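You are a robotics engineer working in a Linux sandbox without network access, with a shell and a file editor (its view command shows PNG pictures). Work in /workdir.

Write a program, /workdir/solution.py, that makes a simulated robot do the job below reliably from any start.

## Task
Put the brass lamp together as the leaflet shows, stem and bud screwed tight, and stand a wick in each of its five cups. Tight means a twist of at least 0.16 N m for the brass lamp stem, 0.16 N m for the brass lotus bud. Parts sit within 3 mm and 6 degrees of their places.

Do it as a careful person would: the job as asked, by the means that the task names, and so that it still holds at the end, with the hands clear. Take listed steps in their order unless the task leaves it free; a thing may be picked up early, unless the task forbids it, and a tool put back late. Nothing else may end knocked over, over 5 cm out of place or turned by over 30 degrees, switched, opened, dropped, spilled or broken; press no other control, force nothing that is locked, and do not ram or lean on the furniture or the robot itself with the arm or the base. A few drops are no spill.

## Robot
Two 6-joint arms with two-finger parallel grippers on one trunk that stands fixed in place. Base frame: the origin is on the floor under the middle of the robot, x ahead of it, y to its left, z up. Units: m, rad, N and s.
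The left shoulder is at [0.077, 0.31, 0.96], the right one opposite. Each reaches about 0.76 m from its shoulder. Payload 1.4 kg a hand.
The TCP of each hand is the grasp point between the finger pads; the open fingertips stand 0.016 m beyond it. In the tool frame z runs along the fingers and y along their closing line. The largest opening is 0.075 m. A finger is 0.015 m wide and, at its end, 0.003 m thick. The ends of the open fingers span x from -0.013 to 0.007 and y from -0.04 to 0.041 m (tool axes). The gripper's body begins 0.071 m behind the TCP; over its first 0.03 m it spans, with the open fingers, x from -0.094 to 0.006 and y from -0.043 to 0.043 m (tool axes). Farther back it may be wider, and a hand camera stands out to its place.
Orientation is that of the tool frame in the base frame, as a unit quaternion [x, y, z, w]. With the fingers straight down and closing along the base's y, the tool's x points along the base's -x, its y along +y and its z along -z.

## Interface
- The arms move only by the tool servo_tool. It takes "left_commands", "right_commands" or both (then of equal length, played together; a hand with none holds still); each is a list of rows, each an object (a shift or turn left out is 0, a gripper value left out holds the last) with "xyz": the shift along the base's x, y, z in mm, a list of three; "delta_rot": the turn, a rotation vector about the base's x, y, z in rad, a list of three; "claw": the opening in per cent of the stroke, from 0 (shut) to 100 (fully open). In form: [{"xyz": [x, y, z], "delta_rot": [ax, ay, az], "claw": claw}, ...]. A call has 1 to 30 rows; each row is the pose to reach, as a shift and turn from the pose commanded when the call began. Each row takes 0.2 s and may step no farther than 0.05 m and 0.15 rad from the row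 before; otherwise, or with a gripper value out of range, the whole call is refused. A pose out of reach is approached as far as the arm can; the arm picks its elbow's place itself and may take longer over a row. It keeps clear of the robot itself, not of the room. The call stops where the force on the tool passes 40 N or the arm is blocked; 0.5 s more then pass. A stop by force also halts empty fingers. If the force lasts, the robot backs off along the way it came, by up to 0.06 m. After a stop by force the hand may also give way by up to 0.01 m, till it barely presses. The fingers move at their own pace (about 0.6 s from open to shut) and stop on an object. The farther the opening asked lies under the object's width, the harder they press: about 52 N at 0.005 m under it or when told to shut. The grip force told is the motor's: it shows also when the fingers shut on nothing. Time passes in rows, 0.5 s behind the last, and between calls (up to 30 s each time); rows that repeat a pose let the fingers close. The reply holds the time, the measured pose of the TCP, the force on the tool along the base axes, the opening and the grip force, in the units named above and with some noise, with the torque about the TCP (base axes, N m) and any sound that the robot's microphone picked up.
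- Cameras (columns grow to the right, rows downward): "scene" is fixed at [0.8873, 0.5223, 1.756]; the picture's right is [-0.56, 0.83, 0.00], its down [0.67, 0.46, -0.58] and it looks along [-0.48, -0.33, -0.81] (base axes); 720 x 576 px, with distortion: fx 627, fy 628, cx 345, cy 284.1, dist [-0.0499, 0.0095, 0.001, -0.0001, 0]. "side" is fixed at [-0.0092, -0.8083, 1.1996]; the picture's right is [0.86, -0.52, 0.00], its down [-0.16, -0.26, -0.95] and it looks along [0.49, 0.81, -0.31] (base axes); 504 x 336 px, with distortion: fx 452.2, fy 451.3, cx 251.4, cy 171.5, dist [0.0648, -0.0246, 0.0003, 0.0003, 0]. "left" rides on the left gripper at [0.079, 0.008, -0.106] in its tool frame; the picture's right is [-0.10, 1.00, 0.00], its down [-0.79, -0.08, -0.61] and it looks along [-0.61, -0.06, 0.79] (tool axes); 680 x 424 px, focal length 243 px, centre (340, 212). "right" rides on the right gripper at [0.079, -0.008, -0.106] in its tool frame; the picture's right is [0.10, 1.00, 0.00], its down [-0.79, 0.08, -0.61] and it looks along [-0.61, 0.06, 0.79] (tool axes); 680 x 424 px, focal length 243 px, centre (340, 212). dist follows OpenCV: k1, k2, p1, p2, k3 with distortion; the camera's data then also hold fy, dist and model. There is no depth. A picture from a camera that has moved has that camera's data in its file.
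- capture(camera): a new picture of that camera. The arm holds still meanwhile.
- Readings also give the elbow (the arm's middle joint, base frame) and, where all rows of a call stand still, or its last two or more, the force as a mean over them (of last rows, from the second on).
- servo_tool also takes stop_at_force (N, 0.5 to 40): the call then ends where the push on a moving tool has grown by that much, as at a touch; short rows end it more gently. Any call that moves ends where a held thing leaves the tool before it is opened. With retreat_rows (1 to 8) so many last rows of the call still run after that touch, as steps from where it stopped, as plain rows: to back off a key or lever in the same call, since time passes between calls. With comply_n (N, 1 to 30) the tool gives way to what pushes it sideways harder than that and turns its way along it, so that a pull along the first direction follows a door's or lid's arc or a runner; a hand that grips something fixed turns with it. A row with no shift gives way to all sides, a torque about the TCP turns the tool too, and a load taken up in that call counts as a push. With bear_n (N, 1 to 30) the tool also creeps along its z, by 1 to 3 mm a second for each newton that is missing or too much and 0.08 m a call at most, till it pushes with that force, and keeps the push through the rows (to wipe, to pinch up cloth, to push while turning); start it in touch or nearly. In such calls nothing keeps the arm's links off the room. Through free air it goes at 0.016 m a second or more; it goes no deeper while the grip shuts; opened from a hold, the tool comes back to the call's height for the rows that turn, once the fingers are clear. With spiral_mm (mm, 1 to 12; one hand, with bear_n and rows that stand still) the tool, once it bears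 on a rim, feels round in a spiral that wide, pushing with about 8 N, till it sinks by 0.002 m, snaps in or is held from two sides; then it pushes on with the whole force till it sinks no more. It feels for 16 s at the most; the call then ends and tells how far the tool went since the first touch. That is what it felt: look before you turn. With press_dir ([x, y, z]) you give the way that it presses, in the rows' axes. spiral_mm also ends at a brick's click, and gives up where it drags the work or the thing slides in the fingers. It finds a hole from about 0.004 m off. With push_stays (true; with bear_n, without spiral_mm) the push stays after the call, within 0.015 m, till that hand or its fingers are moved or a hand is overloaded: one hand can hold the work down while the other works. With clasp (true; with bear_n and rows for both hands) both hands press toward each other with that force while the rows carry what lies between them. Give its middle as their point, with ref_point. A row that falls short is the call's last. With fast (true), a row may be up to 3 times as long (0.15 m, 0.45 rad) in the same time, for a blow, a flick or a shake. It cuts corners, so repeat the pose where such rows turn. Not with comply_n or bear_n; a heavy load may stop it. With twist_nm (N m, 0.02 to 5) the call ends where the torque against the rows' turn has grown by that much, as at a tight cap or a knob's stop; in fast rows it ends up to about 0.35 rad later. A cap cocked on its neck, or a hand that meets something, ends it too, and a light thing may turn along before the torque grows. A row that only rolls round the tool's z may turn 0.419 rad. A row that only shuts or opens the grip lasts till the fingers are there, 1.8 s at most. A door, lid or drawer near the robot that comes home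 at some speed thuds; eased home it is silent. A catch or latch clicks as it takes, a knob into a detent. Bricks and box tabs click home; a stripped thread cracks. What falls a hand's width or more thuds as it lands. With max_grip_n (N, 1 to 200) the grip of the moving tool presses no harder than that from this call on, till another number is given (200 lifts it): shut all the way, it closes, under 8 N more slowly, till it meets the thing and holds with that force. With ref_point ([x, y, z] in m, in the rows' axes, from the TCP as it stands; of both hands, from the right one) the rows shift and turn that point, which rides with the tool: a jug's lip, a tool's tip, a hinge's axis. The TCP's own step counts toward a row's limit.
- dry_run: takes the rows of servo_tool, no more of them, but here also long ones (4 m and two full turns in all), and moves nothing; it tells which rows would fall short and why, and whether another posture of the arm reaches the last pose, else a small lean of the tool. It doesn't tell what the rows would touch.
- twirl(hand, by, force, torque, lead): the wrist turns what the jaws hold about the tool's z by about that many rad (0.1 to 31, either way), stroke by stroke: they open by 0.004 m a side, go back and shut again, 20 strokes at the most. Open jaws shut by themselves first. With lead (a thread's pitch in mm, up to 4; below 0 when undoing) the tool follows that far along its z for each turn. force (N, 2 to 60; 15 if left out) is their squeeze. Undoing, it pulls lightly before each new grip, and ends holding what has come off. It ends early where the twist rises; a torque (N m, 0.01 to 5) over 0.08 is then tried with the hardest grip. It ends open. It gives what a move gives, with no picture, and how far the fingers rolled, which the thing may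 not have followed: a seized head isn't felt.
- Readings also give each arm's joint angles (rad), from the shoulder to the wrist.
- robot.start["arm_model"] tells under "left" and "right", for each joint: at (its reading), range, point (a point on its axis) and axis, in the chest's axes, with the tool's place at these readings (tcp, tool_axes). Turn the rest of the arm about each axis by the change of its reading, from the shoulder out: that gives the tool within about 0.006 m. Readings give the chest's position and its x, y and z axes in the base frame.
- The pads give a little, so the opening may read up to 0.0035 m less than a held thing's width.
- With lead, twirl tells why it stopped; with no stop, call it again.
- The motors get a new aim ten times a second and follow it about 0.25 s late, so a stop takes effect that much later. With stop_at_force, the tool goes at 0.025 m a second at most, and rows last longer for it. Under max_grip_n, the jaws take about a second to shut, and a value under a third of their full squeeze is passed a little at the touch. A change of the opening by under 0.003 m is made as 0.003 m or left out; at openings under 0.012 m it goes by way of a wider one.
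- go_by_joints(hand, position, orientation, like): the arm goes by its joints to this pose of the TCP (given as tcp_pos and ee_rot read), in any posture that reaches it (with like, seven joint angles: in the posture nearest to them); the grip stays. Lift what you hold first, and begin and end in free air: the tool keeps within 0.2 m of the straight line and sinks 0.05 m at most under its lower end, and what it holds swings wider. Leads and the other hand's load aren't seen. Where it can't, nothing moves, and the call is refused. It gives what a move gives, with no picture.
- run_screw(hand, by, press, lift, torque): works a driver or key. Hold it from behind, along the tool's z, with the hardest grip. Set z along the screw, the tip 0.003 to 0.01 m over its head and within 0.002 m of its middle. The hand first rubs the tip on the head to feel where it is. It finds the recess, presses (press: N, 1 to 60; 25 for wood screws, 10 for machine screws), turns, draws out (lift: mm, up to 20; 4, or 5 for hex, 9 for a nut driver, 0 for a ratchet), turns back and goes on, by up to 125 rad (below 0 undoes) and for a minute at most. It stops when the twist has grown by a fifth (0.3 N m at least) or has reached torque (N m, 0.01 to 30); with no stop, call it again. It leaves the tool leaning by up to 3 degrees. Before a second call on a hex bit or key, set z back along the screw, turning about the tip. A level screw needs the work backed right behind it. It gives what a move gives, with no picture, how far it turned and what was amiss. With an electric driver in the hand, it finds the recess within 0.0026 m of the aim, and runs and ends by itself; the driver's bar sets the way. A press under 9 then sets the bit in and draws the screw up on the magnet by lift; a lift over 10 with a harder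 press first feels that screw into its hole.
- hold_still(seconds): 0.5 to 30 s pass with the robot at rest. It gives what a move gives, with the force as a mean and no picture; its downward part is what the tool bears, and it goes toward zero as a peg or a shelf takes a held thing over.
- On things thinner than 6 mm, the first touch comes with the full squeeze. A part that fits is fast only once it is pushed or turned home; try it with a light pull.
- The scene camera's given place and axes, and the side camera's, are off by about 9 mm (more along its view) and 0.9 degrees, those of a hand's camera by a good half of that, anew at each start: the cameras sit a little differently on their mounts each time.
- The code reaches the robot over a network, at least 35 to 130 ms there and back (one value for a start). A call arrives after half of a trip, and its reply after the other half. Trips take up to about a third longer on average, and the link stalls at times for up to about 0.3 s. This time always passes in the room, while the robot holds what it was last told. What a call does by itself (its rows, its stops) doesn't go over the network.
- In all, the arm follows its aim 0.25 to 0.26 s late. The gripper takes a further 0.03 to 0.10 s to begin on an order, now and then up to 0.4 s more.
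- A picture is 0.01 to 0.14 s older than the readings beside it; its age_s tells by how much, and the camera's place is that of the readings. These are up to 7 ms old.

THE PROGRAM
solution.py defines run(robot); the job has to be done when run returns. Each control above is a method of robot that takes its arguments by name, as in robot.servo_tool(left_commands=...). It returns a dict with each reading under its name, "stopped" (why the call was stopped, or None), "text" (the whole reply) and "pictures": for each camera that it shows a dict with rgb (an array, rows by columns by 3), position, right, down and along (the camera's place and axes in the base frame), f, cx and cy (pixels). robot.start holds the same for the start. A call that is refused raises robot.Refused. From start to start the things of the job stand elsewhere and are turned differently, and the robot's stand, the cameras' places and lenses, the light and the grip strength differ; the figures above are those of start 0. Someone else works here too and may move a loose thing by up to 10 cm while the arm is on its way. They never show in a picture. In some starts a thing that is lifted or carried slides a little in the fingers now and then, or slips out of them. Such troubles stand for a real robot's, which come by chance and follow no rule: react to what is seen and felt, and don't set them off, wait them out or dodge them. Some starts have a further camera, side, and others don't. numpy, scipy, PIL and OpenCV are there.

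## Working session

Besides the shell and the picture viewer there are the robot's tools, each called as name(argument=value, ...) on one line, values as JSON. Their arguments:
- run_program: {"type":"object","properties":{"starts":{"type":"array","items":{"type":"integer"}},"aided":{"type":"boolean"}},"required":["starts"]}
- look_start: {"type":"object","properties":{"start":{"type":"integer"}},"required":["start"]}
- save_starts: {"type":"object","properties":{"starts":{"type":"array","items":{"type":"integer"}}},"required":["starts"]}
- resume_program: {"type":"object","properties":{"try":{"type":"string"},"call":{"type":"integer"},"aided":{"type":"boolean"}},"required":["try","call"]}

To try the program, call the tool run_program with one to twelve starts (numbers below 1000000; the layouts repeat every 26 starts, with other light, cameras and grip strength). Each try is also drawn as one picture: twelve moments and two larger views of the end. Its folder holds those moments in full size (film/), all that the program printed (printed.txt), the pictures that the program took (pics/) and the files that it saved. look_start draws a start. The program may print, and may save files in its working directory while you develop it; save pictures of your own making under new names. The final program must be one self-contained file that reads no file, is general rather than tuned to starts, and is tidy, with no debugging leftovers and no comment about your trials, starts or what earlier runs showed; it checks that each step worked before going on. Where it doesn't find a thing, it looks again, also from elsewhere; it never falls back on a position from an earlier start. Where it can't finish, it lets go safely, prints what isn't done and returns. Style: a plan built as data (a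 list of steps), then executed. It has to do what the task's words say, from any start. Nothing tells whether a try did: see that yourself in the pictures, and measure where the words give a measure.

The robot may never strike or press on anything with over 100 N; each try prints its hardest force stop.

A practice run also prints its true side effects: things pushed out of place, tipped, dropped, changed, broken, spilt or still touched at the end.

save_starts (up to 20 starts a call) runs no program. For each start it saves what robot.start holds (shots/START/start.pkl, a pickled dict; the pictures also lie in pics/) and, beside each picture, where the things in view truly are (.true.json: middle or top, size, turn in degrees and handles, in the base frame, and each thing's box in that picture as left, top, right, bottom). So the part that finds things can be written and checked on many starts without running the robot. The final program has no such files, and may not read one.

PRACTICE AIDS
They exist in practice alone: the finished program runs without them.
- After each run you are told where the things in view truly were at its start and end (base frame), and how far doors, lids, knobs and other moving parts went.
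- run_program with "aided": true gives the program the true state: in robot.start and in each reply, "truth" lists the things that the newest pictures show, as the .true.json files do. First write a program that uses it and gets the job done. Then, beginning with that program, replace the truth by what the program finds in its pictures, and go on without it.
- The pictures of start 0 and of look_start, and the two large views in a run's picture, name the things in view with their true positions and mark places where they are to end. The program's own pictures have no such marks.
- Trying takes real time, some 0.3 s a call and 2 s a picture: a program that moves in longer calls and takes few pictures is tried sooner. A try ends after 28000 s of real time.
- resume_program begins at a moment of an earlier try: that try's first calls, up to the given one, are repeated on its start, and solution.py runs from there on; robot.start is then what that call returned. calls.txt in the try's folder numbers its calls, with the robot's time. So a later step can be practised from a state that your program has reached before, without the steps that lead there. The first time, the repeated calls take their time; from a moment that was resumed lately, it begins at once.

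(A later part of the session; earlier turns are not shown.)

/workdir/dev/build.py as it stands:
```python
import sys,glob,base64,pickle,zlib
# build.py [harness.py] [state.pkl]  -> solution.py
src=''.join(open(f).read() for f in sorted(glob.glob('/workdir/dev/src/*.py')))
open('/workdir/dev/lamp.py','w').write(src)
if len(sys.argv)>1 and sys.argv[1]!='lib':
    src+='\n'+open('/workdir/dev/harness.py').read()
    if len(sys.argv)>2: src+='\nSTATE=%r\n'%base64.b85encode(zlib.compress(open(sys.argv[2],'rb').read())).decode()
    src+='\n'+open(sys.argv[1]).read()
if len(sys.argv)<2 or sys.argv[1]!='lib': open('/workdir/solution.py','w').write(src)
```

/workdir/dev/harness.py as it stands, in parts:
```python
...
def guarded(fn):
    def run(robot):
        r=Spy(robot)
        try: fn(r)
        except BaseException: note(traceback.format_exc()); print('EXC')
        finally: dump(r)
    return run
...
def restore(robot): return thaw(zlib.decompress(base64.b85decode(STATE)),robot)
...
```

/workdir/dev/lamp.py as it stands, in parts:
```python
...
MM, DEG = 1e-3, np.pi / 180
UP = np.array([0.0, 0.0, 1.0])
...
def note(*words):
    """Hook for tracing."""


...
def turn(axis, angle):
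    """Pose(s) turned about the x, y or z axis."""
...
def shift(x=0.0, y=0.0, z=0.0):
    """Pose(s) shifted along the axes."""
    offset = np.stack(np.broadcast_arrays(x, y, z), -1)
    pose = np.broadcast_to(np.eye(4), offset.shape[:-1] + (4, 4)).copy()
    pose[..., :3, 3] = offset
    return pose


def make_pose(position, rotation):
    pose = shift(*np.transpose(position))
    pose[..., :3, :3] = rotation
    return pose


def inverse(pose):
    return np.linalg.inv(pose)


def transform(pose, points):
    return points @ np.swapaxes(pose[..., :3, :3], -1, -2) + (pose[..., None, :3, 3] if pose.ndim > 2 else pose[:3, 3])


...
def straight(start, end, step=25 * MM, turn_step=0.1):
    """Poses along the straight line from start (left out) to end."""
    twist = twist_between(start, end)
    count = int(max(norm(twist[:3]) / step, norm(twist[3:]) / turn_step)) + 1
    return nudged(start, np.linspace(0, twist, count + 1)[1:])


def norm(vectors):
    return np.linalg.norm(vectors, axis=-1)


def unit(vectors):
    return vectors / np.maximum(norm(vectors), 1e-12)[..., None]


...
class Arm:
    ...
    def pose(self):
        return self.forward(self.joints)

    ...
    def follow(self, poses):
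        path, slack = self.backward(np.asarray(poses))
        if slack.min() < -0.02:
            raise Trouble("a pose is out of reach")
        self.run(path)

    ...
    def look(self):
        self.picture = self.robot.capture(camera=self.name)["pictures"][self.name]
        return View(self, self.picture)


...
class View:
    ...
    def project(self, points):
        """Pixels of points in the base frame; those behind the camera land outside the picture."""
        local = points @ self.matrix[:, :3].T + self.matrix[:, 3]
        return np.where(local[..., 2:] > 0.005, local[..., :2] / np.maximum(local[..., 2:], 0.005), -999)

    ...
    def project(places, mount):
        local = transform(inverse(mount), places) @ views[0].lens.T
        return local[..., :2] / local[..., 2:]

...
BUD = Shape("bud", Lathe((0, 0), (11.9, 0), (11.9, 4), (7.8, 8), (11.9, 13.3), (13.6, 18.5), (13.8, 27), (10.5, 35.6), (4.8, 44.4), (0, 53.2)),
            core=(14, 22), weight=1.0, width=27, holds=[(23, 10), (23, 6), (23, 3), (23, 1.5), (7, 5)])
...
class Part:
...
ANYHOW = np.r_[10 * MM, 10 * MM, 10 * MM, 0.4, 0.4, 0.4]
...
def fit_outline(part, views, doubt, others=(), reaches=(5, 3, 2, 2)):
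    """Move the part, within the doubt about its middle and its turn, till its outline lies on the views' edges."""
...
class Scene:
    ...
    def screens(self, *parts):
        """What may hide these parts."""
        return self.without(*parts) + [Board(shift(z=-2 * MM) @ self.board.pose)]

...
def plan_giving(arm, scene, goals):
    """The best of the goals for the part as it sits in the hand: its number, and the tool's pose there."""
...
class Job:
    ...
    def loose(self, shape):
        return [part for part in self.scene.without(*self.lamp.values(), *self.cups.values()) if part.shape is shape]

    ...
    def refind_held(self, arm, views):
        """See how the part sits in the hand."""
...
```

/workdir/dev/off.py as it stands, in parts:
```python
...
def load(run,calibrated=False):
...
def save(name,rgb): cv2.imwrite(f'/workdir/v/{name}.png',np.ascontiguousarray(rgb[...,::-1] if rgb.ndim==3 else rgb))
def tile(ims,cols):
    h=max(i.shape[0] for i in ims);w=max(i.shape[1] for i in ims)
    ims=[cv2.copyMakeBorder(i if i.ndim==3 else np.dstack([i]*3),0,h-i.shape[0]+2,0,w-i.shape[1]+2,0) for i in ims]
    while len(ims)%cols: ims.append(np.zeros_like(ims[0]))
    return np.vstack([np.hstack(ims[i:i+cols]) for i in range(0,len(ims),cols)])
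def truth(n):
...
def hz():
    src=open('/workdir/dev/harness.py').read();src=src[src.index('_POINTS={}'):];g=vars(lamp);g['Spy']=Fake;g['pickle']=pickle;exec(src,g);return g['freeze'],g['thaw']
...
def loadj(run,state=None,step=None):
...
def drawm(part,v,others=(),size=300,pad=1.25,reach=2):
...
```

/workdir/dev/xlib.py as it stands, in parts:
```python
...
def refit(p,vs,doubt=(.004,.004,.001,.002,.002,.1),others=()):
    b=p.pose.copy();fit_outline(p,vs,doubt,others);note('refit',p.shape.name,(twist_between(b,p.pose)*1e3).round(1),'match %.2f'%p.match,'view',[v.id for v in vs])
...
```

```bash
cd /workdir && cat > dev/x_peck3.py <<'E'
def main(robot):
    seated,depth,job=restore(robot);arm=[a for a in job.arms if a.held][0];arm.burden=np.r_[-2.8*UP,0,0,0]
    seat=shift(*(seated@arm.held.pose)[:3,3]);top=seat[:3,3]+depth*UP+(0,-1.8*MM,0);away=top-arm.base
    F=shift(*top)@turn('z',np.arctan2(away[1],away[0]))
    where=lambda:transform(inverse(F),(arm.pose@arm.held.pose)[:3,3])*1e3
    tr=lambda:[(t['centre'],t['tilt']) for t in arm.robot.truth if 'stem' in t['name']]
    for tilt in(10,6,14):
      for t in (0,1.5,-1.5,2.5,-2.5,.7,3.3):
        arm.follow(straight(arm.pose,shift(z=top[2]+.02-(arm.pose@arm.held.pose)[2,3])@arm.pose,8*MM));job.refind_held(arm,[arm.look()])
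        S=inverse(shift(*seat[:3,3])@make_pose((0,0,0),F[:3,:3]))@plan_giving(arm,job.scene,[seat])[1]
        at=lambda r,h,a:F@shift(r*MM,(t-.3)*MM,h*MM)@turn('y',-a*DEG)@S
        arm.follow([*straight(arm.pose,at(-4,22,tilt),8*MM,.05),at(-4,22,tilt),*straight(at(-4,22,tilt),at(-4,-2.5,tilt),4.1*MM)]);R=[where()]
        arm.follow(straight(at(-4,-2.5,tilt),at(2,-5,tilt),3.3*MM));R.append(where());T=tr()
        arm.follow(straight(at(2,-5,tilt),at(0,-8,0),4*MM,.04));R.append(where())
        note('peck',tilt,t,*[r.round(1) for r in R],T,tr())
run=guarded(main)
E
python3 dev/build.py dev/x_peck3.py runs/020_start9/state_thread_17.pkl
```

```text
(no output)
```

resume_program(try="020_start9", call=84, aided=true)

```text
start 9: the program ran to its end; ended at 347 s after 105 calls; force stops 0; side effects: lamp stem is still touched; picture: runs/022_start9/film.png
truly, at the start (base frame, m): brass lamp foot middle [0.5, 0.096, 0.784], turned 41.0 degrees; brass drip dish middle [0.604, -0.075, 0.771], turned 176.0 degrees; five-cup lamp ring middle [0.505, -0.23, 0.772], turned -90.0 degrees; cotton wick middle [0.361, -0.21, 0.756], turned 76.0 degrees; cotton wick middle [0.379, -0.342, 0.766], turned 88.0 degrees; cotton wick middle [0.625, -0.336, 0.768], turned 74.0 degrees; cotton wick middle [0.507, -0.141, 0.779], turned 110.0 degrees; cotton wick middle [0.461, -0.107, 0.779], turned -143.0 degrees; brass lamp stem middle [0.575, -0.31, 0.827], turned -90.0 degrees; brass lotus bud middle [0.479, -0.027, 0.763], turned 102.0 degrees; sponge middle [0.45, -0.69, 0.766]; lamp parts board middle [0.505, -0.195, 0.762], turned -90.0 degrees
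truly, at the end (base frame, m): brass lamp foot middle [0.498, 0.096, 0.784], turned 43.0 degrees; brass drip dish middle [0.498, 0.096, 0.799], turned -153.0 degrees; five-cup lamp ring middle [0.505, -0.23, 0.772], turned -90.0 degrees; cotton wick middle [0.361, -0.21, 0.756], turned 76.0 degrees; cotton wick middle [0.379, -0.342, 0.766], turned 88.0 degrees; cotton wick middle [0.625, -0.336, 0.768], turned 74.0 degrees; cotton wick middle [0.507, -0.141, 0.779], turned 110.0 degrees; cotton wick middle [0.461, -0.107, 0.779], turned -143.0 degrees; brass lamp stem middle [0.498, 0.094, 0.876], turned -37.0 degrees; brass lotus bud middle [0.479, -0.027, 0.763], turned 102.0 degrees; yellow sari doll middle [0.742, -0.049, 0.841], turned 90.0 degrees; clay dancer figurine middle [0.691, 0.287, 0.823], turned 2.0 degrees; lamp parts board middle [0.505, -0.195, 0.762], turned -90.0 degrees; lamp leaflet middle [0.479, 0.429, 0.883], turned -90.0 degrees; blue-frocked doll rider middle [0.906, 0.009, 0.868], turned to -0.0 degrees (shut -70.0, open 70.0); canopy tassel middle [0.898, -0.056, 1.008], turned to 0.0 degrees (shut -60.0, open 60.0)
truly, parts that move: blue-frocked doll rider turns from -70 (shut) to 70 (open) degrees: -0 at the start, -0 to -0 on the way, -0 at the end; rose-frocked doll rider turns from -70 (shut) to 70 (open) degrees: -0 at the start, -0 to -0 on the way, -0 at the end; canopy tassel turns from -60 (shut) to 60 (open) degrees: 0 at the start, 0 to 0 on the way, 0 at the end
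```

```bash
cd /workdir; cut -c1-220 runs/022_start9/out.txt | sed 's/  */ /g' | head -80
```

```text
[2] held stem [ 0. 0. -0. -0.2 0.5 0. ] match 0.93 w 23.2 [0]
[5] peck 10 0 [-2.4 -0.7 -1. ] [ 1.8 -0.5 -6.1] [ 1.6 0.3 -8.4] [([0.492, 0.089, 0.874], 10)] [([0.5, 0.096, 0.873], 0)]
[7] held stem [ 0.1 0. 0. 2. -9.2 -0. ] match 0.92 w 23.2 [1]
[10] peck 10 1.5 [-1.5 0.6 -1. ] [ 1. 0.4 -6.3] [ 1.6 1.4 -8.3] [([0.492, 0.089, 0.874], 10)] [([0.5, 0.096, 0.873], 0)]
[12] held stem [ -0.2 -0.3 -0. -14.7 11.6 -0. ] match 0.93 w 23.2 [2]
[15] peck 10 -1.5 [-1.8 -2.8 -0.6] [ 4.6 -2.7 0.4] [ 5.6 -1.8 -0.8] [([0.497, 0.088, 0.882], 11)] [([0.504, 0.095, 0.882], 1)]
[17] held stem [-0.5 -0.5 -0. -9.1 10.1 0. ] match 0.92 w 23.2 [3]
[20] peck 10 2.5 [-2.7 2.4 -1.6] [ 2.3 2.2 -6.2] [ 1.5 3. -8.3] [([0.493, 0.089, 0.874], 9)] [([0.5, 0.096, 0.873], 0)]
[22] held stem [ 0.5 0.3 -0.2 -3.3 -3.9 -0. ] match 0.89 w 23.2 [4]
[25] peck 10 -2.5 [-2.8 -4. -0.5] [ 4.1 -3.4 0.2] [ 5.3 -2.7 -1.1] [([0.497, 0.087, 0.882], 11)] [([0.505, 0.094, 0.882], 2)]
[27] held stem [ 0.2 0.2 0. -14.8 15.7 0.1] match 0.90 w 23.2 [5]
[30] peck 10 0.7 [-2.4 0.3 -1.1] [ 3.5 0.7 -0.6] [ 3.4 2.4 -5.8] [([0.493, 0.088, 0.88], 9)] [([0.5, 0.095, 0.876], 1)]
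[32] held stem [ -0.4 -0.2 -0.4 -36.2 41.4 0.5] match 0.93 w 23.2 [6]
[35] peck 10 3.3 [-1.5 3. -0.6] [4.4 3. 0.2] [ 5.1 4.6 -1.3] [([0.491, 0.091, 0.882], 12)] [([0.499, 0.098, 0.882], 3)]
[37] held stem [ -0.2 -0.2 -0. -14.9 15.3 0.1] match 0.92 w 23.2 [7]
[40] peck 6 0 [-2.9 -1.2 -1. ] [-0.5 -0.6 -6.5] [ 1.9 -0.1 -7.9] [([0.493, 0.09, 0.875], 8)] [([0.498, 0.095, 0.874], 1)]
[42] held stem [ -0.3 -0.5 -0. -14.2 8.7 -0. ] match 0.93 w 23.2 [8]
[45] peck 6 1.5 [-3. 0.3 -1.4] [-1. 0.5 -6.5] [-0.2 1.4 -7.9] [([0.493, 0.09, 0.875], 8)] [([0.497, 0.094, 0.874], 2)]
[47] held stem [-0.2 -0.2 -0.1 1.6 -2.5 -0. ] match 0.92 w 23.2 [9]
[50] peck 6 -1.5 [-2.6 -3.1 -1.1] [ 2.6 -1.3 -1.1] [ 3. -1. -2.3] [([0.495, 0.09, 0.881], 6)] [([0.499, 0.094, 0.881], 1)]
[52] held stem [ -1.1 -0.9 0.1 -31.2 37.9 0.2] match 0.94 w 23.2 [10]
[55] peck 6 2.5 [-2.2 2.6 -1.7] [ 0.2 2.1 -6.9] [ 3.4 2.8 -8.7] [([0.494, 0.09, 0.875], 7)] [([0.499, 0.096, 0.873], 0)]
[57] held stem [ -1.1 -1.1 0. -34.3 31.1 0. ] match 0.92 w 23.2 [11]
[60] peck 6 -2.5 [-1.2 -3.8 -0.2] [ 4.7 -3.5 0.3] [ 4.9 -3. -0.5] [([0.499, 0.089, 0.882], 9)] [([0.504, 0.093, 0.882], 3)]
[62] held stem [-0.3 -0.3 -0.1 -1.7 3.4 0. ] match 0.92 w 23.2 [12]
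[65] peck 6 0.7 [-2.3 0. -0.7] [ 4.3 -0.1 -0. ] [ 5.3 0.5 -1. ] [([0.499, 0.09, 0.882], 9)] [([0.504, 0.095, 0.882], 3)]
[67] held stem [-0.2 -0.2 -0. -2.7 3.7 0. ] match 0.91 w 23.2 [13]
[70] peck 6 3.3 [-2.8 2.4 -1.5] [-0.4 2.4 -6.7] [ 2.7 2.7 -8.3] [([0.493, 0.091, 0.875], 7)] [([0.498, 0.096, 0.873], 0)]
[72] held stem [ -0.8 -0.9 0. -27. 26.5 -0.1] match 0.91 w 23.2 [14]
[75] peck 14 0 [-3. -0.9 -0.5] [ 4.1 -0.7 1.3] [ 4.9 0.2 -0.5] [([0.492, 0.085, 0.882], 16)] [([0.503, 0.095, 0.882], 2)]
[77] held stem [ -0.6 -0.5 -0. -11. 14. 0.1] match 0.92 w 23.2 [15]
[80] peck 14 1.5 [-2.7 -0.2 -0.9] [ 0.8 0.6 -5.8] [ 0.9 2.6 -6.9] [([0.488, 0.085, 0.874], 14)] [([0.498, 0.095, 0.875], 1)]
[82] held stem [ -0.7 -0.6 -0. -18.6 23.1 0.2] match 0.92 w 23.2 [16]
[85] peck 14 -1.5 [-2.2 -2.8 -0.2] [ 5.7 -3.1 1.9] [ 5.3 -1.4 -0.4] [([0.494, 0.085, 0.882], 17)] [([0.504, 0.094, 0.882], 3)]
[87] held stem [ -0.2 -0.1 0.2 -14.4 15.4 0.1] match 0.92 w 23.2 [17]
[90] peck 14 2.5 [-3.2 0.9 -0.6] [ 0.6 2.1 -5.2] [ 2.5 3. -6.1] [([0.487, 0.085, 0.874], 15)] [([0.499, 0.094, 0.876], 1)]
[92] held stem [ -1. -0.9 0.1 -38.3 45.6 0.4] match 0.94 w 23.2 [18]
[95] peck 14 -2.5 [-2.3 -3.3 0.3] [ 4.9 -3.5 2.1] [ 4.9 -2.3 -0.2] [([0.494, 0.084, 0.882], 18)] [([0.504, 0.093, 0.882], 4)]
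[97] held stem [-0.3 -0.2 -0.1 -4.7 6.2 0. ] match 0.94 w 23.2 [19]
[100] peck 14 0.7 [-2.4 -0.4 0.3] [5.6 0.1 2.3] [ 4.4 0.9 -0.6] [([0.493, 0.086, 0.882], 18)] [([0.503, 0.095, 0.882], 4)]
[102] held stem [ -0.4 -0.3 0.1 -10.5 13.1 0.1] match 0.93 w 23.2 [20]
[105] peck 14 3.3 [-3.8 1.7 -1.8] [ 0.1 2.3 -4.8] [ 1.5 3.8 -5.3] [([0.487, 0.085, 0.874], 15)] [([0.498, 0.094, 0.876], 1)]
```

```bash
cd /workdir
for s in 0 4 6 7 12; do echo "== $s"; awk '/STEP stand the bud/,/STEP screw the bud/' runs/019_start$s/out.txt | grep -E "refind|route|gripped|TROUBLE|seek|down|seat" | sed 's/  */ /g'| cut -c1-130 | head -26; grep -m1 "   bud" runs/019_start$s/out.txt; done
```

```text
== 0
[287] refind bud [ 3.1 1.6 -0.4 49.1 13.9 -1.5] tilt 92 match 0.47 colour 0.78 [82, 83]
[287] TROUBLE stand the bud on the stem the bud is no longer there
[295] seek bud [ 0.4741 -0.1258 0.7741] [(array([ 0.4735, -0.1249, 0.7752]), np.float64(0.8))]
[299] refind bud [-0.6 0.4 0.8 10.8 4. -2.4] tilt 91 match 0.41 colour 0.86 [86, 87]
[299] TROUBLE stand the bud on the stem the bud is no longer there
[307] seek bud [ 0.4735 -0.1249 0.7752] []
[311] seek bud [ 0.4239 -0.1049 0.764 ] [(array([ 0.4746, -0.1239, 0.7748]), np.float64(0.62))]
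[315] refind bud [-1.3 -0.6 0.9 -1.7 0.3 -3.8] tilt 90 match 0.85 colour 0.90 [92, 93]
[315] route bud right 1.2 [[ 0.3304 -0.9077 -0.2588]
[317] refind bud [ 0.1 0.2 -0.3 3.2 0.4 1.7] tilt 90 match 0.83 colour 0.85 [92, 93, 94]
[320] gripped bud 25.7 [-0.5 0.1 -1. 0.4 3.9 3. ]
[338] seated [-0.7 1.3 6.4] [-0.3 -0.8 2. ]
[344] seat bud [-0.1 0.1 0. ] tilt 0.2 match 0.81
   bud [ 0.4741 -0.1258  0.7741] 89 0.79 
== 4
[244] refind bud [ 3.1 0.4 -3.5 -50.2 -5. -53.7] tilt 95 match 0.35 colour 0.60 [72, 73]
[244] TROUBLE stand the bud on the stem the bud is no longer there
[252] seek bud [ 0.5655 -0.1929 0.7656] []
[256] seek bud [ 0.5605 -0.2266 0.764 ] []
[260] seek bud [ 0.5673 -0.0968 0.764 ] []
[264] seek bud [ 0.4307 -0.2198 0.764 ] []
[268] seek bud [ 0.5537 -0.3564 0.764 ] []
[272] seek bud [ 0.4375 -0.09 0.764 ] []
[276] seek bud [ 0.4239 -0.3496 0.764 ] []
[282] seek bud [0.5741 0.033 0.764 ] []
[286] seek bud [0.4443 0.0398 0.764 ] []
[292] seek bud [ 0.3009 -0.213 0.764 ] []
[296] seek bud [ 0.3077 -0.0832 0.764 ] []
[300] seek bud [ 0.294 -0.3428 0.764 ] []
[306] seek bud [0.3145 0.0466 0.764 ] []
[310] seek bud [0.5809 0.1629 0.764 ] []
[314] seek bud [0.4511 0.1697 0.764 ] [(array([0.4051, 0.2621, 0.7974]), np.float64(0.69))]
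[316] TROUBLE stand the bud on the stem there is no view of the bud
[324] refind bud [ 3.4 -2.8 -11.3 -91.3 268.8 -35.7] tilt 36 match 0.44 colour 0.98 [105, 106]
[324] TROUBLE stand the bud on the stem the bud is no longer there
[332] seek bud [0.4051 0.2621 0.7974] [(array([0.4321, 0.2641, 0.7969]), np.float64(0.63))]
[332] TROUBLE stand the bud on the stem there is no view of the bud
[336] TROUBLE stand the bud on the stem there is no view of the bud
[342] TROUBLE stand the bud on the stem there is no view of the bud
[350] refind bud [ -2. -0.9 3.4 -10.2 -17.9 -35.7] tilt 91 match 0.56 colour 0.92 [110, 111]
[350] TROUBLE stand the bud on the stem the bud is out of reach
   bud [ 0.5655 -0.1929  0.7656] 98 0.62 
== 6
[286] refind bud [ -0.4 2.8 0.7 -3.1 24.2 -67.2] tilt 92 match 0.14 colour 0.00 [81, 82]
[286] TROUBLE stand the bud on the stem the bud has been moved
[294] refind bud [ 0.1 -1.2 -1.1 16.8 2.9 10.7] tilt 95 match 0.92 colour 0.95 [83, 84]
[294] route bud right 2.0 [[-0.1736 0.9848 0. ]
[296] refind bud [-0.2 -0.1 -0.1 -4.4 0.4 -6.4] tilt 96 match 0.92 colour 0.95 [83, 84, 85]
[300] gripped bud 25.6 [ 0.1 0.2 0.9 -3. 2.3 0.7]
[314] seated [ 1.8 -0.6 7. ] [-0.5 0. 1.3]
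[320] seat bud [0.3 0.1 0.3] tilt 0.8 match 0.69
   bud [ 0.5118 -0.2311  0.7758] 90 0.94 
== 7
[268] refind bud [ -1.5 3.4 -2.1 -24.5 -75.9 -38.2] tilt 89 match 0.46 colour 0.81 [75, 76]
[268] TROUBLE stand the bud on the stem the bud is no longer there
[276] seek bud [ 0.4834 -0.1872 0.7749] [(array([ 0.473 , -0.1864, 0.7844]), np.float64(0.56))]
[283] refind bud [ 1.2 3. 0. 174.3 -152.7 177.9] tilt 56 match 0.24 colour 0.52 [79, 80]
[283] route bud right 1.1 [[ 0.866 -0.5 0. ]
[287] refind bud [ 0.4 0.8 0.4 1.3 5.8 -11.4] tilt 91 match 0.64 colour 0.80 [79, 80, 81]
[290] gripped bud 25.7 [ 1.1 0.2 -1.1 0.9 1.1 -3.5]
[304] seated [2.3 0.2 7.7] [0.3 0.7 1.4]
[310] seat bud [0. 0.1 0.1] tilt 0.3 match 0.83
   bud [ 0.4834 -0.1872  0.7749] 93 0.88 
== 12
[359] refind bud [ 1.2 0.9 -2. -23.6 -28.7 -20.6] tilt 89 match 0.32 colour 0.62 [100, 101]
[359] TROUBLE stand the bud on the stem the bud is no longer there
[367] seek bud [ 0.3858 -0.2676 0.7778] []
[371] seek bud [ 0.364 -0.2962 0.764 ] []
[375] seek bud [ 0.3697 -0.1663 0.764 ] []
[379] seek bud [ 0.4939 -0.3019 0.764 ] []
[383] seek bud [ 0.4996 -0.172 0.764 ] []
[387] seek bud [ 0.3583 -0.4261 0.764 ] []
[391] seek bud [ 0.4882 -0.4317 0.764 ] []
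[395] seek bud [ 0.3754 -0.0364 0.764 ] []
[399] seek bud [ 0.6238 -0.3075 0.764 ] []
[403] seek bud [ 0.5052 -0.0421 0.764 ] []
[407] seek bud [ 0.6294 -0.1777 0.764 ] []
[411] seek bud [ 0.6181 -0.4374 0.764 ] []
[415] seek bud [ 0.6351 -0.0478 0.764 ] []
[422] seek bud [0.381 0.0934 0.764 ] []
[426] seek bud [0.5109 0.0878 0.764 ] [(array([0.5153, 0.0904, 0.905 ]), np.float64(0.76))]
[430] refind bud [ 3.2 1.8 1.1 -31.4 -55.4 11.3] tilt 99 match 0.35 colour 0.51 [132, 133]
[430] TROUBLE stand the bud on the stem the bud has been moved
[438] refind bud [ -3.4 -2. 0.8 -83.3 94.2 -55.3] tilt 34 match 0.30 colour 0.07 [134, 135]
[438] TROUBLE stand the bud on the stem the bud is no longer there
[446] seek bud [0.6033 0.0683 0.7768] [(array([0.5562, 0.1597, 0.7897]), np.float64(0.64))]
[450] refind bud [10.4 3.5 -1. -0.9 15.8 8.3] tilt 61 match 0.45 colour 0.34 [138, 139]
[450] TROUBLE stand the bud on the stem the bud has been moved
[458] refind bud [ 3.7 5.3 -0.5 84.7 -53.3 -78.9] tilt 39 match 0.56 colour 0.62 [140, 141]
[458] TROUBLE stand the bud on the stem the bud has been moved
   bud [ 0.3858 -0.2676  0.7778] 91 0.56 
```

```bash
cd /workdir/dev && export OMP_NUM_THREADS=1 OPENBLAS_NUM_THREADS=1 && python3 build.py lib && python3 - <<'E'
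from off import *
ims=[]
for s,ids in((0,(82,83,86,87)),(4,(72,73)),(7,(75,76,79,80)),(12,(100,101))):
    L,job,V=loadj('019_start%d'%s,step=6);b=job.loose(BUD)[0]
    for i in ids:
        v=V[i];t=[t for t in v.truth if 'bud' in t['name']];print(s,i,b.middle,np.arctan2(b.pose[1,2],b.pose[0,2])/DEG,t and(t[0]['centre'],t[0]['yaw'],t[0]['tilt']),'eye',v.eye-b.middle)
        p=Part(BUD,b.pose);fit_outline(p,[v],ANYHOW,job.scene.screens(b),(8,5,3,3,2,2))
        ims.append(drawm(p,v,job.scene.screens(b),300,1.8))
save('a',tile(ims,4))
E
```

```text
0 82 [ 0.474 -0.126  0.774] -74.9678517499411 ([0.47, -0.123, 0.777], -165.0, 90) eye [-0.08  -0.037  0.137]
0 83 [ 0.474 -0.126  0.774] -74.9678517499411 ([0.47, -0.123, 0.777], -165.0, 90) eye [-0.137  0.012  0.077]
0 86 [ 0.474 -0.126  0.774] -74.9678517499411 ([0.47, -0.123, 0.777], -165.0, 90) eye [-0.106  0.058  0.1  ]
0 87 [ 0.474 -0.126  0.774] -74.9678517499411 ([0.47, -0.123, 0.777], -165.0, 90) eye [-0.075 -0.057  0.128]
4 72 [ 0.566 -0.193  0.766] -75.11095776990928 ([0.568, -0.18, 0.763], 10.0, 90) eye [-0.078 -0.083  0.115]
4 73 [ 0.566 -0.193  0.766] -75.11095776990928 ([0.568, -0.18, 0.763], 10.0, 90) eye [-0.129  0.033  0.1  ]
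7 75 [ 0.483 -0.187  0.775] -16.261200736408526 ([0.473, -0.197, 0.777], -109.0, 90) eye [-0.064 -0.086  0.103]
7 76 [ 0.483 -0.187  0.775] -16.261200736408526 ([0.473, -0.197, 0.777], -109.0, 90) eye [ 0.045 -0.011  0.143]
7 79 [ 0.483 -0.187  0.775] -16.261200736408526 ([0.473, -0.197, 0.777], -109.0, 90) eye [0.054 0.126 0.079]
7 80 [ 0.483 -0.187  0.775] -16.261200736408526 ([0.473, -0.197, 0.777], -109.0, 90) eye [-0.04   0.161  0.079]
12 100 [ 0.386 -0.268  0.778] -38.24914302027376 ([0.386, -0.253, 0.777], 75.0, 90) eye [0.03  0.071 0.142]
12 101 [ 0.386 -0.268  0.778] -38.24914302027376 ([0.386, -0.253, 0.777], 75.0, 90) eye [-0.07  -0.053  0.09 ]
```

View /workdir/v/a.png

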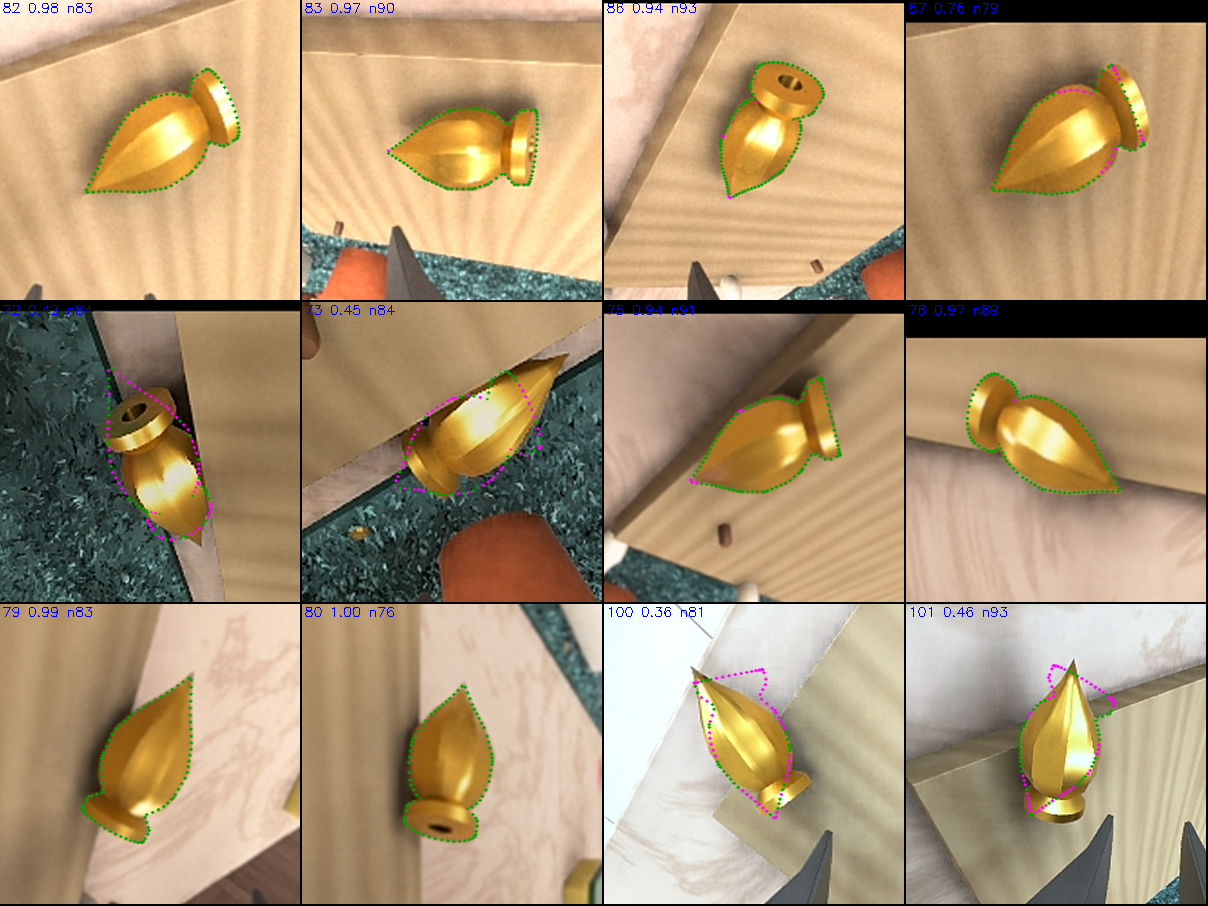

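```bash
cd /workdir/dev && export OMP_NUM_THREADS=1 OPENBLAS_NUM_THREADS=1 && python3 - <<'E'
import pickle
for s in (0,1,2,3,4,6,7,9,12,20):
    L=pickle.load(open('../runs/019_start%d/log.pkl'%s,'rb'));o=[];last=None
    for k,(n,kw,r) in enumerate(L['calls']):
        t=[t for t in r.get('truth') or [] if 'bud' in t['name']]
        if t:
            c=(round(t[0]['centre'][0]*1e3),round(t[0]['centre'][1]*1e3),round(t[0]['centre'][2]*1e3),int(t[0]['yaw']),t[0]['tilt'])
            if c[2]>790: break
            if c[:3]!=last: o.append('%.0fs:%d,%d,%d'%((r['time'],)+c[:3]))
            last=c[:3]
    print(s,len(o),' '.join(o[:16]),'...',' '.join(o[16:][-14:]))
E
```

```text
0 1 2s:470,-123,777 ... 
1 1 1s:496,-100,777 ... 
2 1 1s:542,-120,769 ... 
3 1 2s:576,-293,765 ... 
4 1 2s:568,-180,763 ... 
6 2 2s:517,-240,777 567s:553,-169,777 ... 
7 2 2s:473,-197,777 605s:471,-200,777 ... 
9 1 2s:479,-27,763 ... 
12 1 2s:386,-253,777 ... 
20 1 2s:550,-235,777 ... 
```

```bash
cd /workdir/dev && export OMP_NUM_THREADS=1 OPENBLAS_NUM_THREADS=1 && python3 - <<'E'
from off import *
for s,ids in((0,(82,83,86,87,92,93,94)),(7,(75,76,79,80,81))):
    L,job,V=loadj('019_start%d'%s,step=6);b=job.loose(BUD)[0]
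    for i in ids:
        v=V[i];p=Part(BUD,b.pose);fit_outline(p,[v],ANYHOW,job.scene.screens(b),(8,5,3,3,2,2))
        print(s,i,v.arm.name,p.middle*1e3,'%.2f'%p.match,'ray',unit(p.middle-v.eye),'q',v.joints,'px',v.project(p.middle).round(), 'age',)
    for a in job.arms: print(a.name,a.offset/DEG)
E
for s in 0 4 6 7 12; do grep -E "refind" ../runs/019_start$s/out.txt | awk '{for(i=1;i<=NF;i++) if($i=="match") printf "%s:%s ", $3, $(i+1)}'; echo; done
```

```text
0 82 right [ 472.219 -122.654  774.534] 0.91 ray [ 0.482  0.247 -0.841] q [ 0.198  0.703 -0.039 -0.946  0.162  0.558] px [367. 103.] age
0 83 right [ 473.174 -124.273  776.342] 0.93 ray [ 0.876 -0.069 -0.477] q [ 0.544  0.51   0.373 -1.345 -0.634  0.621] px [401. 138.] age
0 86 right [ 473.74  -125.1    776.575] 0.90 ray [ 0.681 -0.371 -0.632] q [ 0.434  0.414  0.488 -1.151 -0.457  1.672] px [418. 105.] age
0 87 right [ 474.897 -122.951  770.931] 0.73 ray [ 0.467  0.37  -0.803] q [ 0.142  0.667  0.074 -1.192  0.442  0.43 ] px [313.  74.] age
0 92 right [ 472.703 -125.027  775.922] 0.93 ray [ 0.662 -0.223 -0.715] q [ 0.406  0.669  0.065 -1.085 -0.296  0.797] px [339. 123.] age
0 93 right [ 475.076 -123.708  772.556] 0.84 ray [ 0.365  0.359 -0.859] q [-0.007  0.838  0.099 -1.06   0.807  1.028] px [328. 169.] age
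0 94 right [ 473.16  -123.798  775.76 ] 0.88 ray [ 0.111 -0.174 -0.978] q [ 0.185  0.781 -0.16  -0.619  0.257  1.487] px [336. 161.] age
left [-0.17  -0.042  0.098 -1.19   0.391 -2.073]
right [ 0.305 -0.147  0.24  -1.152 -0.88  -1.423]
7 75 right [ 482.285 -183.613  775.092] 0.90 ray [ 0.419  0.594 -0.686] q [ 0.143  0.581  0.134 -1.195  0.369 -0.395] px [372.  90.] age
7 76 right [ 482.124 -186.282  776.889] 0.93 ray [-0.312  0.08  -0.947] q [-0.076  1.117 -0.626 -0.336  0.277  1.385] px [275.  79.] age
7 79 left [ 480.021 -190.228  775.464] 0.95 ray [-0.354 -0.799 -0.487] q [-0.754  0.909 -0.11  -1.533 -0.691  1.669] px [325. 123.] age
7 80 left [ 480.297 -191.502  776.038] 0.95 ray [ 0.197 -0.887 -0.419] q [-0.962  0.959  0.414 -2.667 -0.088  1.581] px [301. 118.] age
7 81 right [ 483.62  -186.826  774.008] 0.95 ray [ 0.493 -0.029 -0.869] q [ 0.161  0.832 -0.304 -0.566  0.105  0.491] px [337. 173.] age
left [ 0.745  0.156 -0.202 -0.191  0.771  3.324]
right [ 1.048  0.13  -0.593 -2.519  0.09   1.448]
dish:0.66 dish:0.78 stem:0.84 stem:0.81 ring:0.93 ring:0.74 bud:0.47 bud:0.41 bud:0.85 bud:0.83 wick:0.87 wick:0.88 wick:0.92 wick:0.90 wick:0.91 wick:0.91 wick:0.93 wick:0.87 wick:0.92 wick:0.83 wick:0.87 wick:0.94 wick:0.91 wick:0.92 
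dish:0.46 dish:0.97 dish:0.95 stem:0.86 stem:0.80 ring:0.61 ring:0.69 bud:0.35 bud:0.44 bud:0.56 
dish:0.72 dish:0.47 dish:0.95 dish:0.62 stem:0.73 stem:0.84 ring:0.49 ring:0.75 ring:0.66 bud:0.14 bud:0.92 bud:0.92 wick:0.88 wick:0.93 wick:0.78 wick:0.83 wick:0.77 wick:0.85 wick:0.65 wick:0.47 wick:0.61 wick:0.52 wick:0.93 wick:0.88 wick:0.39 wick:0.54 wick:0.57 wick:0.56 wick:0.62 
dish:0.91 dish:0.91 stem:0.75 stem:0.79 stem:0.93 stem:0.77 ring:0.74 ring:0.78 bud:0.46 bud:0.24 bud:0.64 wick:0.71 wick:0.75 wick:0.87 wick:0.78 wick:0.96 wick:0.97 wick:0.65 wick:0.69 wick:0.62 wick:0.63 wick:0.83 wick:0.86 
dish:0.77 dish:0.75 stem:0.88 stem:0.70 ring:0.38 ring:0.79 ring:0.72 ring:0.41 ring:0.67 bud:0.32 bud:0.35 bud:0.30 bud:0.45 bud:0.56 bud:0.38 bud:0.48 bud:0.43 
```

```bash
cd /workdir/dev && export OMP_NUM_THREADS=1 OPENBLAS_NUM_THREADS=1 && python3 - <<'E'
from off import *
for s in (0,1,2,3,4,6,7,9,12,20):
    L=pickle.load(open(f'../runs/019_start{s}/log.pkl','rb'));job=hz()[1](open(glob.glob(f'../runs/019_start{s}/state_s1_*')[0],'rb').read(),None)[1];T=truth(s);o=[]
    for p in job.scene.parts:
        c=min((c for nm,c,y,t in T if p.shape.name in nm),key=lambda c:norm(c-p.middle));o.append('%s %s'%(p.shape.name[:2],' '.join('%d'%x for x in((p.middle-c)*1e3).round())))
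    print(s,' | '.join(o));print('      ',[(a.offset/DEG).round(1) for a in job.arms])
E
cat src/30_calibration.py
```

```text
0 fo 4 -1 -1 | di 4 -2 0 | ri 9 -2 0 | st 4 -2 0 | bu 4 -3 -3 | wi 3 -2 1 | wi 3 -2 1 | wi 2 -2 2 | wi 3 -2 0 | wi 3 -2 0
       [array([-0.2, -0. ,  0.1, -1.2,  0.4, -2.1]), array([ 0.3, -0.1,  0.2, -1.2, -0.9, -1.4])]
1 fo 0 -5 -1 | di -3 -6 0 | ri -1 -5 0 | st -5 -6 1 | bu -4 -6 -1 | wi -4 -5 1 | wi -6 -5 0 | wi -3 -5 1 | wi -3 -4 -1 | wi -5 -4 -1
       [array([-0.4,  0.1,  0.3, -0.6, -1. , -0.1]), array([-0.2, -0.2, -0.1,  1.8, -1.7,  0.9])]
2 fo -3 4 -1 | di -3 3 0 | ri 1 3 -1 | bu -3 4 -1 | wi -4 3 1 | wi -3 4 1 | wi -3 4 0 | wi -4 3 2 | wi -3 3 -1
       [array([ 0.1, -0.1,  0.6,  0.1,  0.4,  1.6]), array([-0.2, -0.2,  0. ,  0.8,  0.8,  3.6])]
3 fo 1 18 -1 | di 7 18 0 | ri 17 17 0 | st 17 20 1 | wi 13 13 1 | wi 9 14 1 | wi 7 15 1 | wi 13 23 0 | wi 6 10 1
       [array([ 2.2,  0.1,  0.1,  2. ,  1.3, -0.6]), array([ 2.9, -0.2, -0.2, -3.7, -1.2, -0.4])]
4 fo -4 5 -1 | di -5 3 0 | ri 0 2 0 | st -4 3 1 | bu -2 -13 3 | wi -5 2 1 | wi -6 2 1 | wi -5 3 0 | wi -6 3 1 | wi -5 2 1
       [array([-0.7,  0.8, -0.8,  1.3,  2. ,  3. ]), array([ 0.4,  0.2, -0. ,  0.8, -0.5,  2. ])]
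6 fo -15 11 -1 | di -10 11 0 | ri -4 8 1 | st -5 11 0 | bu -5 9 -1 | wi -7 6 1 | wi -11 8 1 | wi -11 8 1 | wi -5 12 1 | wi -6 12 0
       [array([ 1.3,  0.5,  0.4,  3.8,  0.2, -0.4]), array([ 1.8,  0.6, -0.6,  1.5, -1.3, -1.3])]
7 fo 1 11 -1 | di 4 10 -1 | ri 11 9 0 | bu 10 10 -2 | wi 5 12 1 | wi 7 12 1 | wi 10 13 1 | wi 10 8 0 | wi 2 8 -1
       [array([ 0.7,  0.2, -0.2, -0.2,  0.8,  3.3]), array([ 1. ,  0.1, -0.6, -2.5,  0.1,  1.4])]
9 fo 1 -20 1 | di -7 -26 1 | ri -9 -22 1 | st -18 -25 1 | bu -5 -20 -1 | wi -9 -19 1 | wi -10 -21 1 | wi -14 -15 1 | wi -19 -27 1 | wi -21 -15 0
       [array([-1.7, -0. ,  0.1, -2.2, -1.9, -1.9]), array([-2.4,  0.5,  0.2,  3.9, -0.7, -2.6])]
12 fo 11 -17 0 | di 3 -20 0 | ri -10 -15 0 | st -5 -20 0 | bu 0 -15 1 | wi -6 -21 1 | wi 0 -15 1 | wi -4 -21 1 | wi -1 -10 1 | wi 4 -11 -1
       [array([-2.6,  0.6, -1.3, -3.7,  0.9,  1.1]), array([-2.1, -0.2, -0.1,  1.7, -0.7,  2.2])]
20 fo 3 19 -1 | di 9 17 0 | ri 18 16 0 | bu 15 19 -1 | wi 12 21 1 | wi 13 11 1 | wi 18 13 1 | wi 7 13 2 | wi 18 19 -1
       [array([ 1.8,  0.3, -0.1,  1.1,  1.2,  0.3]), array([ 2.1,  0. , -0.3, -4. , -0.3,  3.7])]


# ---------------------------------------------------------------- calibration

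MOUNT_DOUBT = np.r_[[4.5 * MM] * 3, [0.35 * DEG] * 3]
CELL, CORNER, CELLS = 1.5 * MM, np.array([0.2, -0.7, TABLE]), (800, 330)  # the map of the counter


def find_fingers(arm, views):
    """Place the hand's camera by the outline of its fingers; gives the weights of that place."""
    image = smooth(np.mean([view.rgb for view in views], (0, 3)), 0.7)
    edges = [(edge, finger) for edge in FINGER_EDGES for finger in (-1, 1)] + [(CARRIAGE_EDGE, arm.side)]
    line = lambda shifted: np.concatenate([on_finger(np.linspace(*edge[:2], 12) + shifted(*np.array(edge)), finger, views[0].width)
                                           for edge, finger in edges])
    points, ahead, outside = line(lambda a, b, out: 0), line(lambda a, b, out: unit(b - a)), line(lambda a, b, out: out)

    def project(places, mount):
        local = transform(inverse(mount), places) @ views[0].lens.T
        return local[..., :2] / local[..., 2:]

    nominal = arm.mount
    normals = unit(project(ahead, nominal) - project(points, nominal))[:, ::-1] * (1, -1)
    normals *= np.sign(((project(outside, nominal) - project(points, nominal)) * normals).sum(1))[:, None]
    shifts = np.mgrid[-18:19:1.5, -12:13, -18:19:1.5].reshape(3, -1).T * MM
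    trials = project(points - shifts[:, None], nominal)
    rise = sample(image, trials + 2.5 * normals) - sample(image, trials - 2.5 * normals)
    arm.mount = shift(*shifts[np.clip(rise, -30, 30).sum(1).argmax()]) @ nominal
    for reach in (5, 3, 2, 2):
        pixels, steps = project(points, arm.mount), np.arange(-reach, reach + 0.1, 0.5)
        across = pixels[:, None] + steps[:, None] * normals[:, None]
        place, height = peaks(sample(image, across + 0.7 * normals[:, None]) - sample(image, across - 0.7 * normals[:, None]))
        miss = place / 2 - reach
        slope = np.array([((project(points, nudged(arm.mount, 1e-5 * e)) - pixels) * normals).sum(1) / 1e-5 for e in np.eye(6)])
        weighted = slope * (height > 6) / (1 + (2 * miss / reach) ** 2) / 0.4 ** 2
        weights = weighted @ slope.T + np.diag(MOUNT_DOUBT ** -2)
        pull = weighted @ miss - twist_between(nominal, arm.mount) / MOUNT_DOUBT ** 2
        arm.mount = nudged(arm.mount, np.linalg.solve(weights, pull))
    return weights


def rays_through(view, pixels):
    return unit(np.c_[pixels, np.ones(len(pixels))] @ np.linalg.inv(view.lens).T)


def match_features(views):
    """Rows of two view numbers, a ray in each view toward the same feature, and their doubt."""
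    detector, features, rows = cv2.SIFT_create(2000, contrastThreshold=0.02), [], []
    for view in views:
        grey = np.uint8(smooth(view.rgb.mean(2), 0.5))
        keys, words = detector.detectAndCompute(grey, cv2.erode(view.clear, np.ones((9, 9))))
        features.append((rays_through(view, np.array([key.pt for key in keys]) - 0.25),
                         np.sqrt(words / words.sum(1, keepdims=True)), np.array([key.size for key in keys])))
    for (i, (rays, words, sizes)), (j, (other_rays, other_words, other_sizes)) in combinations(enumerate(features), 2):
        gaps = 1 - words @ other_words.T
        best, (least, second) = gaps.argmin(1), np.partition(gaps, 1, 1)[:, :2].T
        for k in np.flatnonzero((gaps.argmin(0)[best] == np.arange(len(best))) & (least < 0.5 * second)):
            rows.append([i, j, *rays[k], *other_rays[best[k]], 0.7e-3 + 0.115e-3 * (sizes[k] + other_sizes[best[k]])])
    return np.reshape(rows, (-1, 9))


def spread_out(view, half):
    """The counter's grain as seen from above, where a patch of it is in view, and its blur."""
    ground = np.array([[0, CELL, CORNER[0]], [CELL, 0, CORNER[1]], [0, 0, CORNER[2]], [0, 0, 1]])
    cols, rows = np.meshgrid(*(np.arange(2 * count) / 2 - 0.25 for count in CELLS))
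    places = CORNER + CELL * np.dstack([rows, cols, 0 * rows])
    pixels = view.project(places)
    shrink = lambda image: cv2.resize(np.float32(image), CELLS, interpolation=cv2.INTER_AREA)
    bright, _, yellow = np.moveaxis(shrink(sample(view.colour, pixels)), 2, 0)
    rays = places[::2, ::2] - view.eye
    blur = rays @ view.camera[:3, 2] * norm(rays) / -rays[..., 2] / view.lens[0, 0]
    bare = (shrink(view.shows(pixels)) == 1) & (blur < 3.2 * MM) & (smooth(yellow, 1) < 0.17) & (bright > 0.25)
    bare = cv2.erode(np.uint8(bare), np.ones((7, 7)))
    average = lambda sigma: smooth(bright * bare, sigma) / (smooth(bare, sigma) + 1e-6)
    grain = np.clip(average(1) - average(4), -0.06, 0.06) * bare
    return grain, cv2.blur(np.float32(bare), (2 * half + 1,) * 2) > 0.97, blur, view.matrix @ ground


def match_counter(views, reach, half=13, step=14):
    """Rows as from match_features, for patches of the bare counter."""
    maps, rows = [spread_out(view, half) for view in views], []
    for (i, (grain, bare, blur, warp)), (j, (other, other_bare, other_blur, other_warp)) in combinations(enumerate(maps), 2):
        wide, grid = half + reach, np.zeros_like(bare)
        grid[wide + 5 * i % step:-wide:step, wide + 5 * j % step:-wide:step] = True
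        for row, col in np.argwhere(grid & bare & other_bare):
            cut = lambda image, size: image[row - size:row + size + 1, col - size:col + size + 1]
            scores = cv2.matchTemplate(cut(other, wide), cut(grain, half), cv2.TM_CCOEFF_NORMED)
            _, top, _, (x, y) = cv2.minMaxLoc(scores)
            if top < 0.6 or not 0 < min(x, y) <= max(x, y) < 2 * reach:
                continue
            near = scores[y - 1:y + 2, x - 1:x + 2]
            skew = (near[0, 2] + near[2, 0] - near[0, 0] - near[2, 2]) / 4
            bend = np.array([[3 * top - near[1].sum(), skew], [skew, 3 * top - near[:, 1].sum()]])
            if np.linalg.eigvalsh(bend)[0] > 0.015:
                found = np.linalg.solve(2 * bend, [near[1, 2] - near[1, 0], near[2, 1] - near[0, 1]]) + (col + x - reach, row + y - reach)
                rows.append([i, j, *np.linalg.solve(views[i].lens, warp @ (col, row, 1)),
                             *np.linalg.solve(views[j].lens, other_warp @ (*found, 1)),
                             0.1 * MM + 0.15 * np.hypot(blur[row, col], other_blur[row, col])])
    return np.reshape(rows, (-1, 9))


def feature_misses(eyes, rays):
    """The angle by which two rays fail to meet."""
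    across = np.cross((eyes[:, 1] - eyes[:, 0])[:, None], rays)
    return (across[:, 0] * rays[:, 1]).sum(1, keepdims=True) / np.sqrt((across ** 2).sum((1, 2)))[:, None]


def counter_misses(eyes, rays):
    """How far apart two rays strike the counter."""
    spots = eyes + rays * (TABLE - eyes[..., 2:]) / rays[..., 2:]
    return (spots[:, 0] - spots[:, 1])[:, :2]


def calibrate(arms, views):
    """Find the joints' offsets and the cameras' mounts that make the views agree."""
    mounts = [(find_fingers(arm, [view for view in views if view.arm is arm]), arm.mount) for arm in arms]
    priors = linalg.block_diag(*[linalg.block_diag(np.eye(6) / (2 * DEG) ** 2, weights) for weights, _ in mounts],
                               np.eye(6 * len(views)) / (0.05 * DEG) ** 2)

    def adjust(evidence, tolerance):
        cameras = np.array([view.camera for view in views])
        moves = np.zeros((len(views), 6, len(priors)))
        for i, view in enumerate(views):
            first = 12 * arms.index(view.arm)
            moves[i, :, first:first + 6] = moves[i, :, 24 + 6 * i:30 + 6 * i] = view.arm.jacobian(view.joints, view.eye)
            moves[i, :, first + 6:first + 12] = linalg.block_diag(view.tool[:3, :3], view.tool[:3, :3])
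        moves = moves.reshape(-1, len(priors))
        state = [np.r_[arm.offset, twist_between(mount, arm.mount)] for arm, (_, mount) in zip(arms, mounts)]
        weights, pull = priors, priors @ np.concatenate(state + [view.tweak for view in views])
        for misses, rows in evidence:
            pairs = rows[:, :2].astype(int)
            eyes = cameras[pairs, :3, 3]
            rays = np.einsum("nkij,nkj->nki", cameras[pairs, :3, :3], rows[:, 2:8].reshape(-1, 2, 3))
            miss = misses(eyes, rays) / rows[:, 8:]
            slope = np.zeros(miss.shape + (6 * len(views),))
            for k, nudge in enumerate(1e-6 * np.eye(12).reshape(12, 2, 6)):
                moved = misses(eyes + nudge[:, :3], rays + np.cross(nudge[:, 3:], rays)) / rows[:, 8:]
                slope[np.arange(len(rows)), :, 6 * pairs[:, k // 6] + k % 6] = (moved - miss) / 1e-6
            trust = np.repeat(0.2 / (1 + (norm(miss) / tolerance) ** 2) ** 2, miss.shape[1])
            slope = slope.reshape(miss.size, len(moves)) @ moves
            weights, pull = weights + (slope.T * trust) @ slope, pull + slope.T @ (trust * miss.ravel())
        step = -np.linalg.solve(weights, pull).reshape(-1, 6)
        for k, arm in enumerate(arms):
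            arm.offset, arm.mount = arm.offset + step[2 * k], nudged(arm.mount, step[2 * k + 1])
        for view, tweak in zip(views, step[4:]):
            view.tweak = view.tweak + tweak
            view.update()
        note("adjust", tolerance, len(miss), (norm(miss) < 2).sum())
        return weights

    for view in views:
        view.update()
    features = (feature_misses, match_features(views))
    for tolerance in np.geomspace(60, 2.5, 16):
        adjust([features], tolerance)
    for reach, tolerances in ((8, (8, 6, 4, 3, 2.5)), (3, (2.5,) * 3)):
        patches = (counter_misses, match_counter(views, reach))
        for tolerance in tolerances:
            weights = adjust([features, patches], tolerance)
    return features, patches, weights
```

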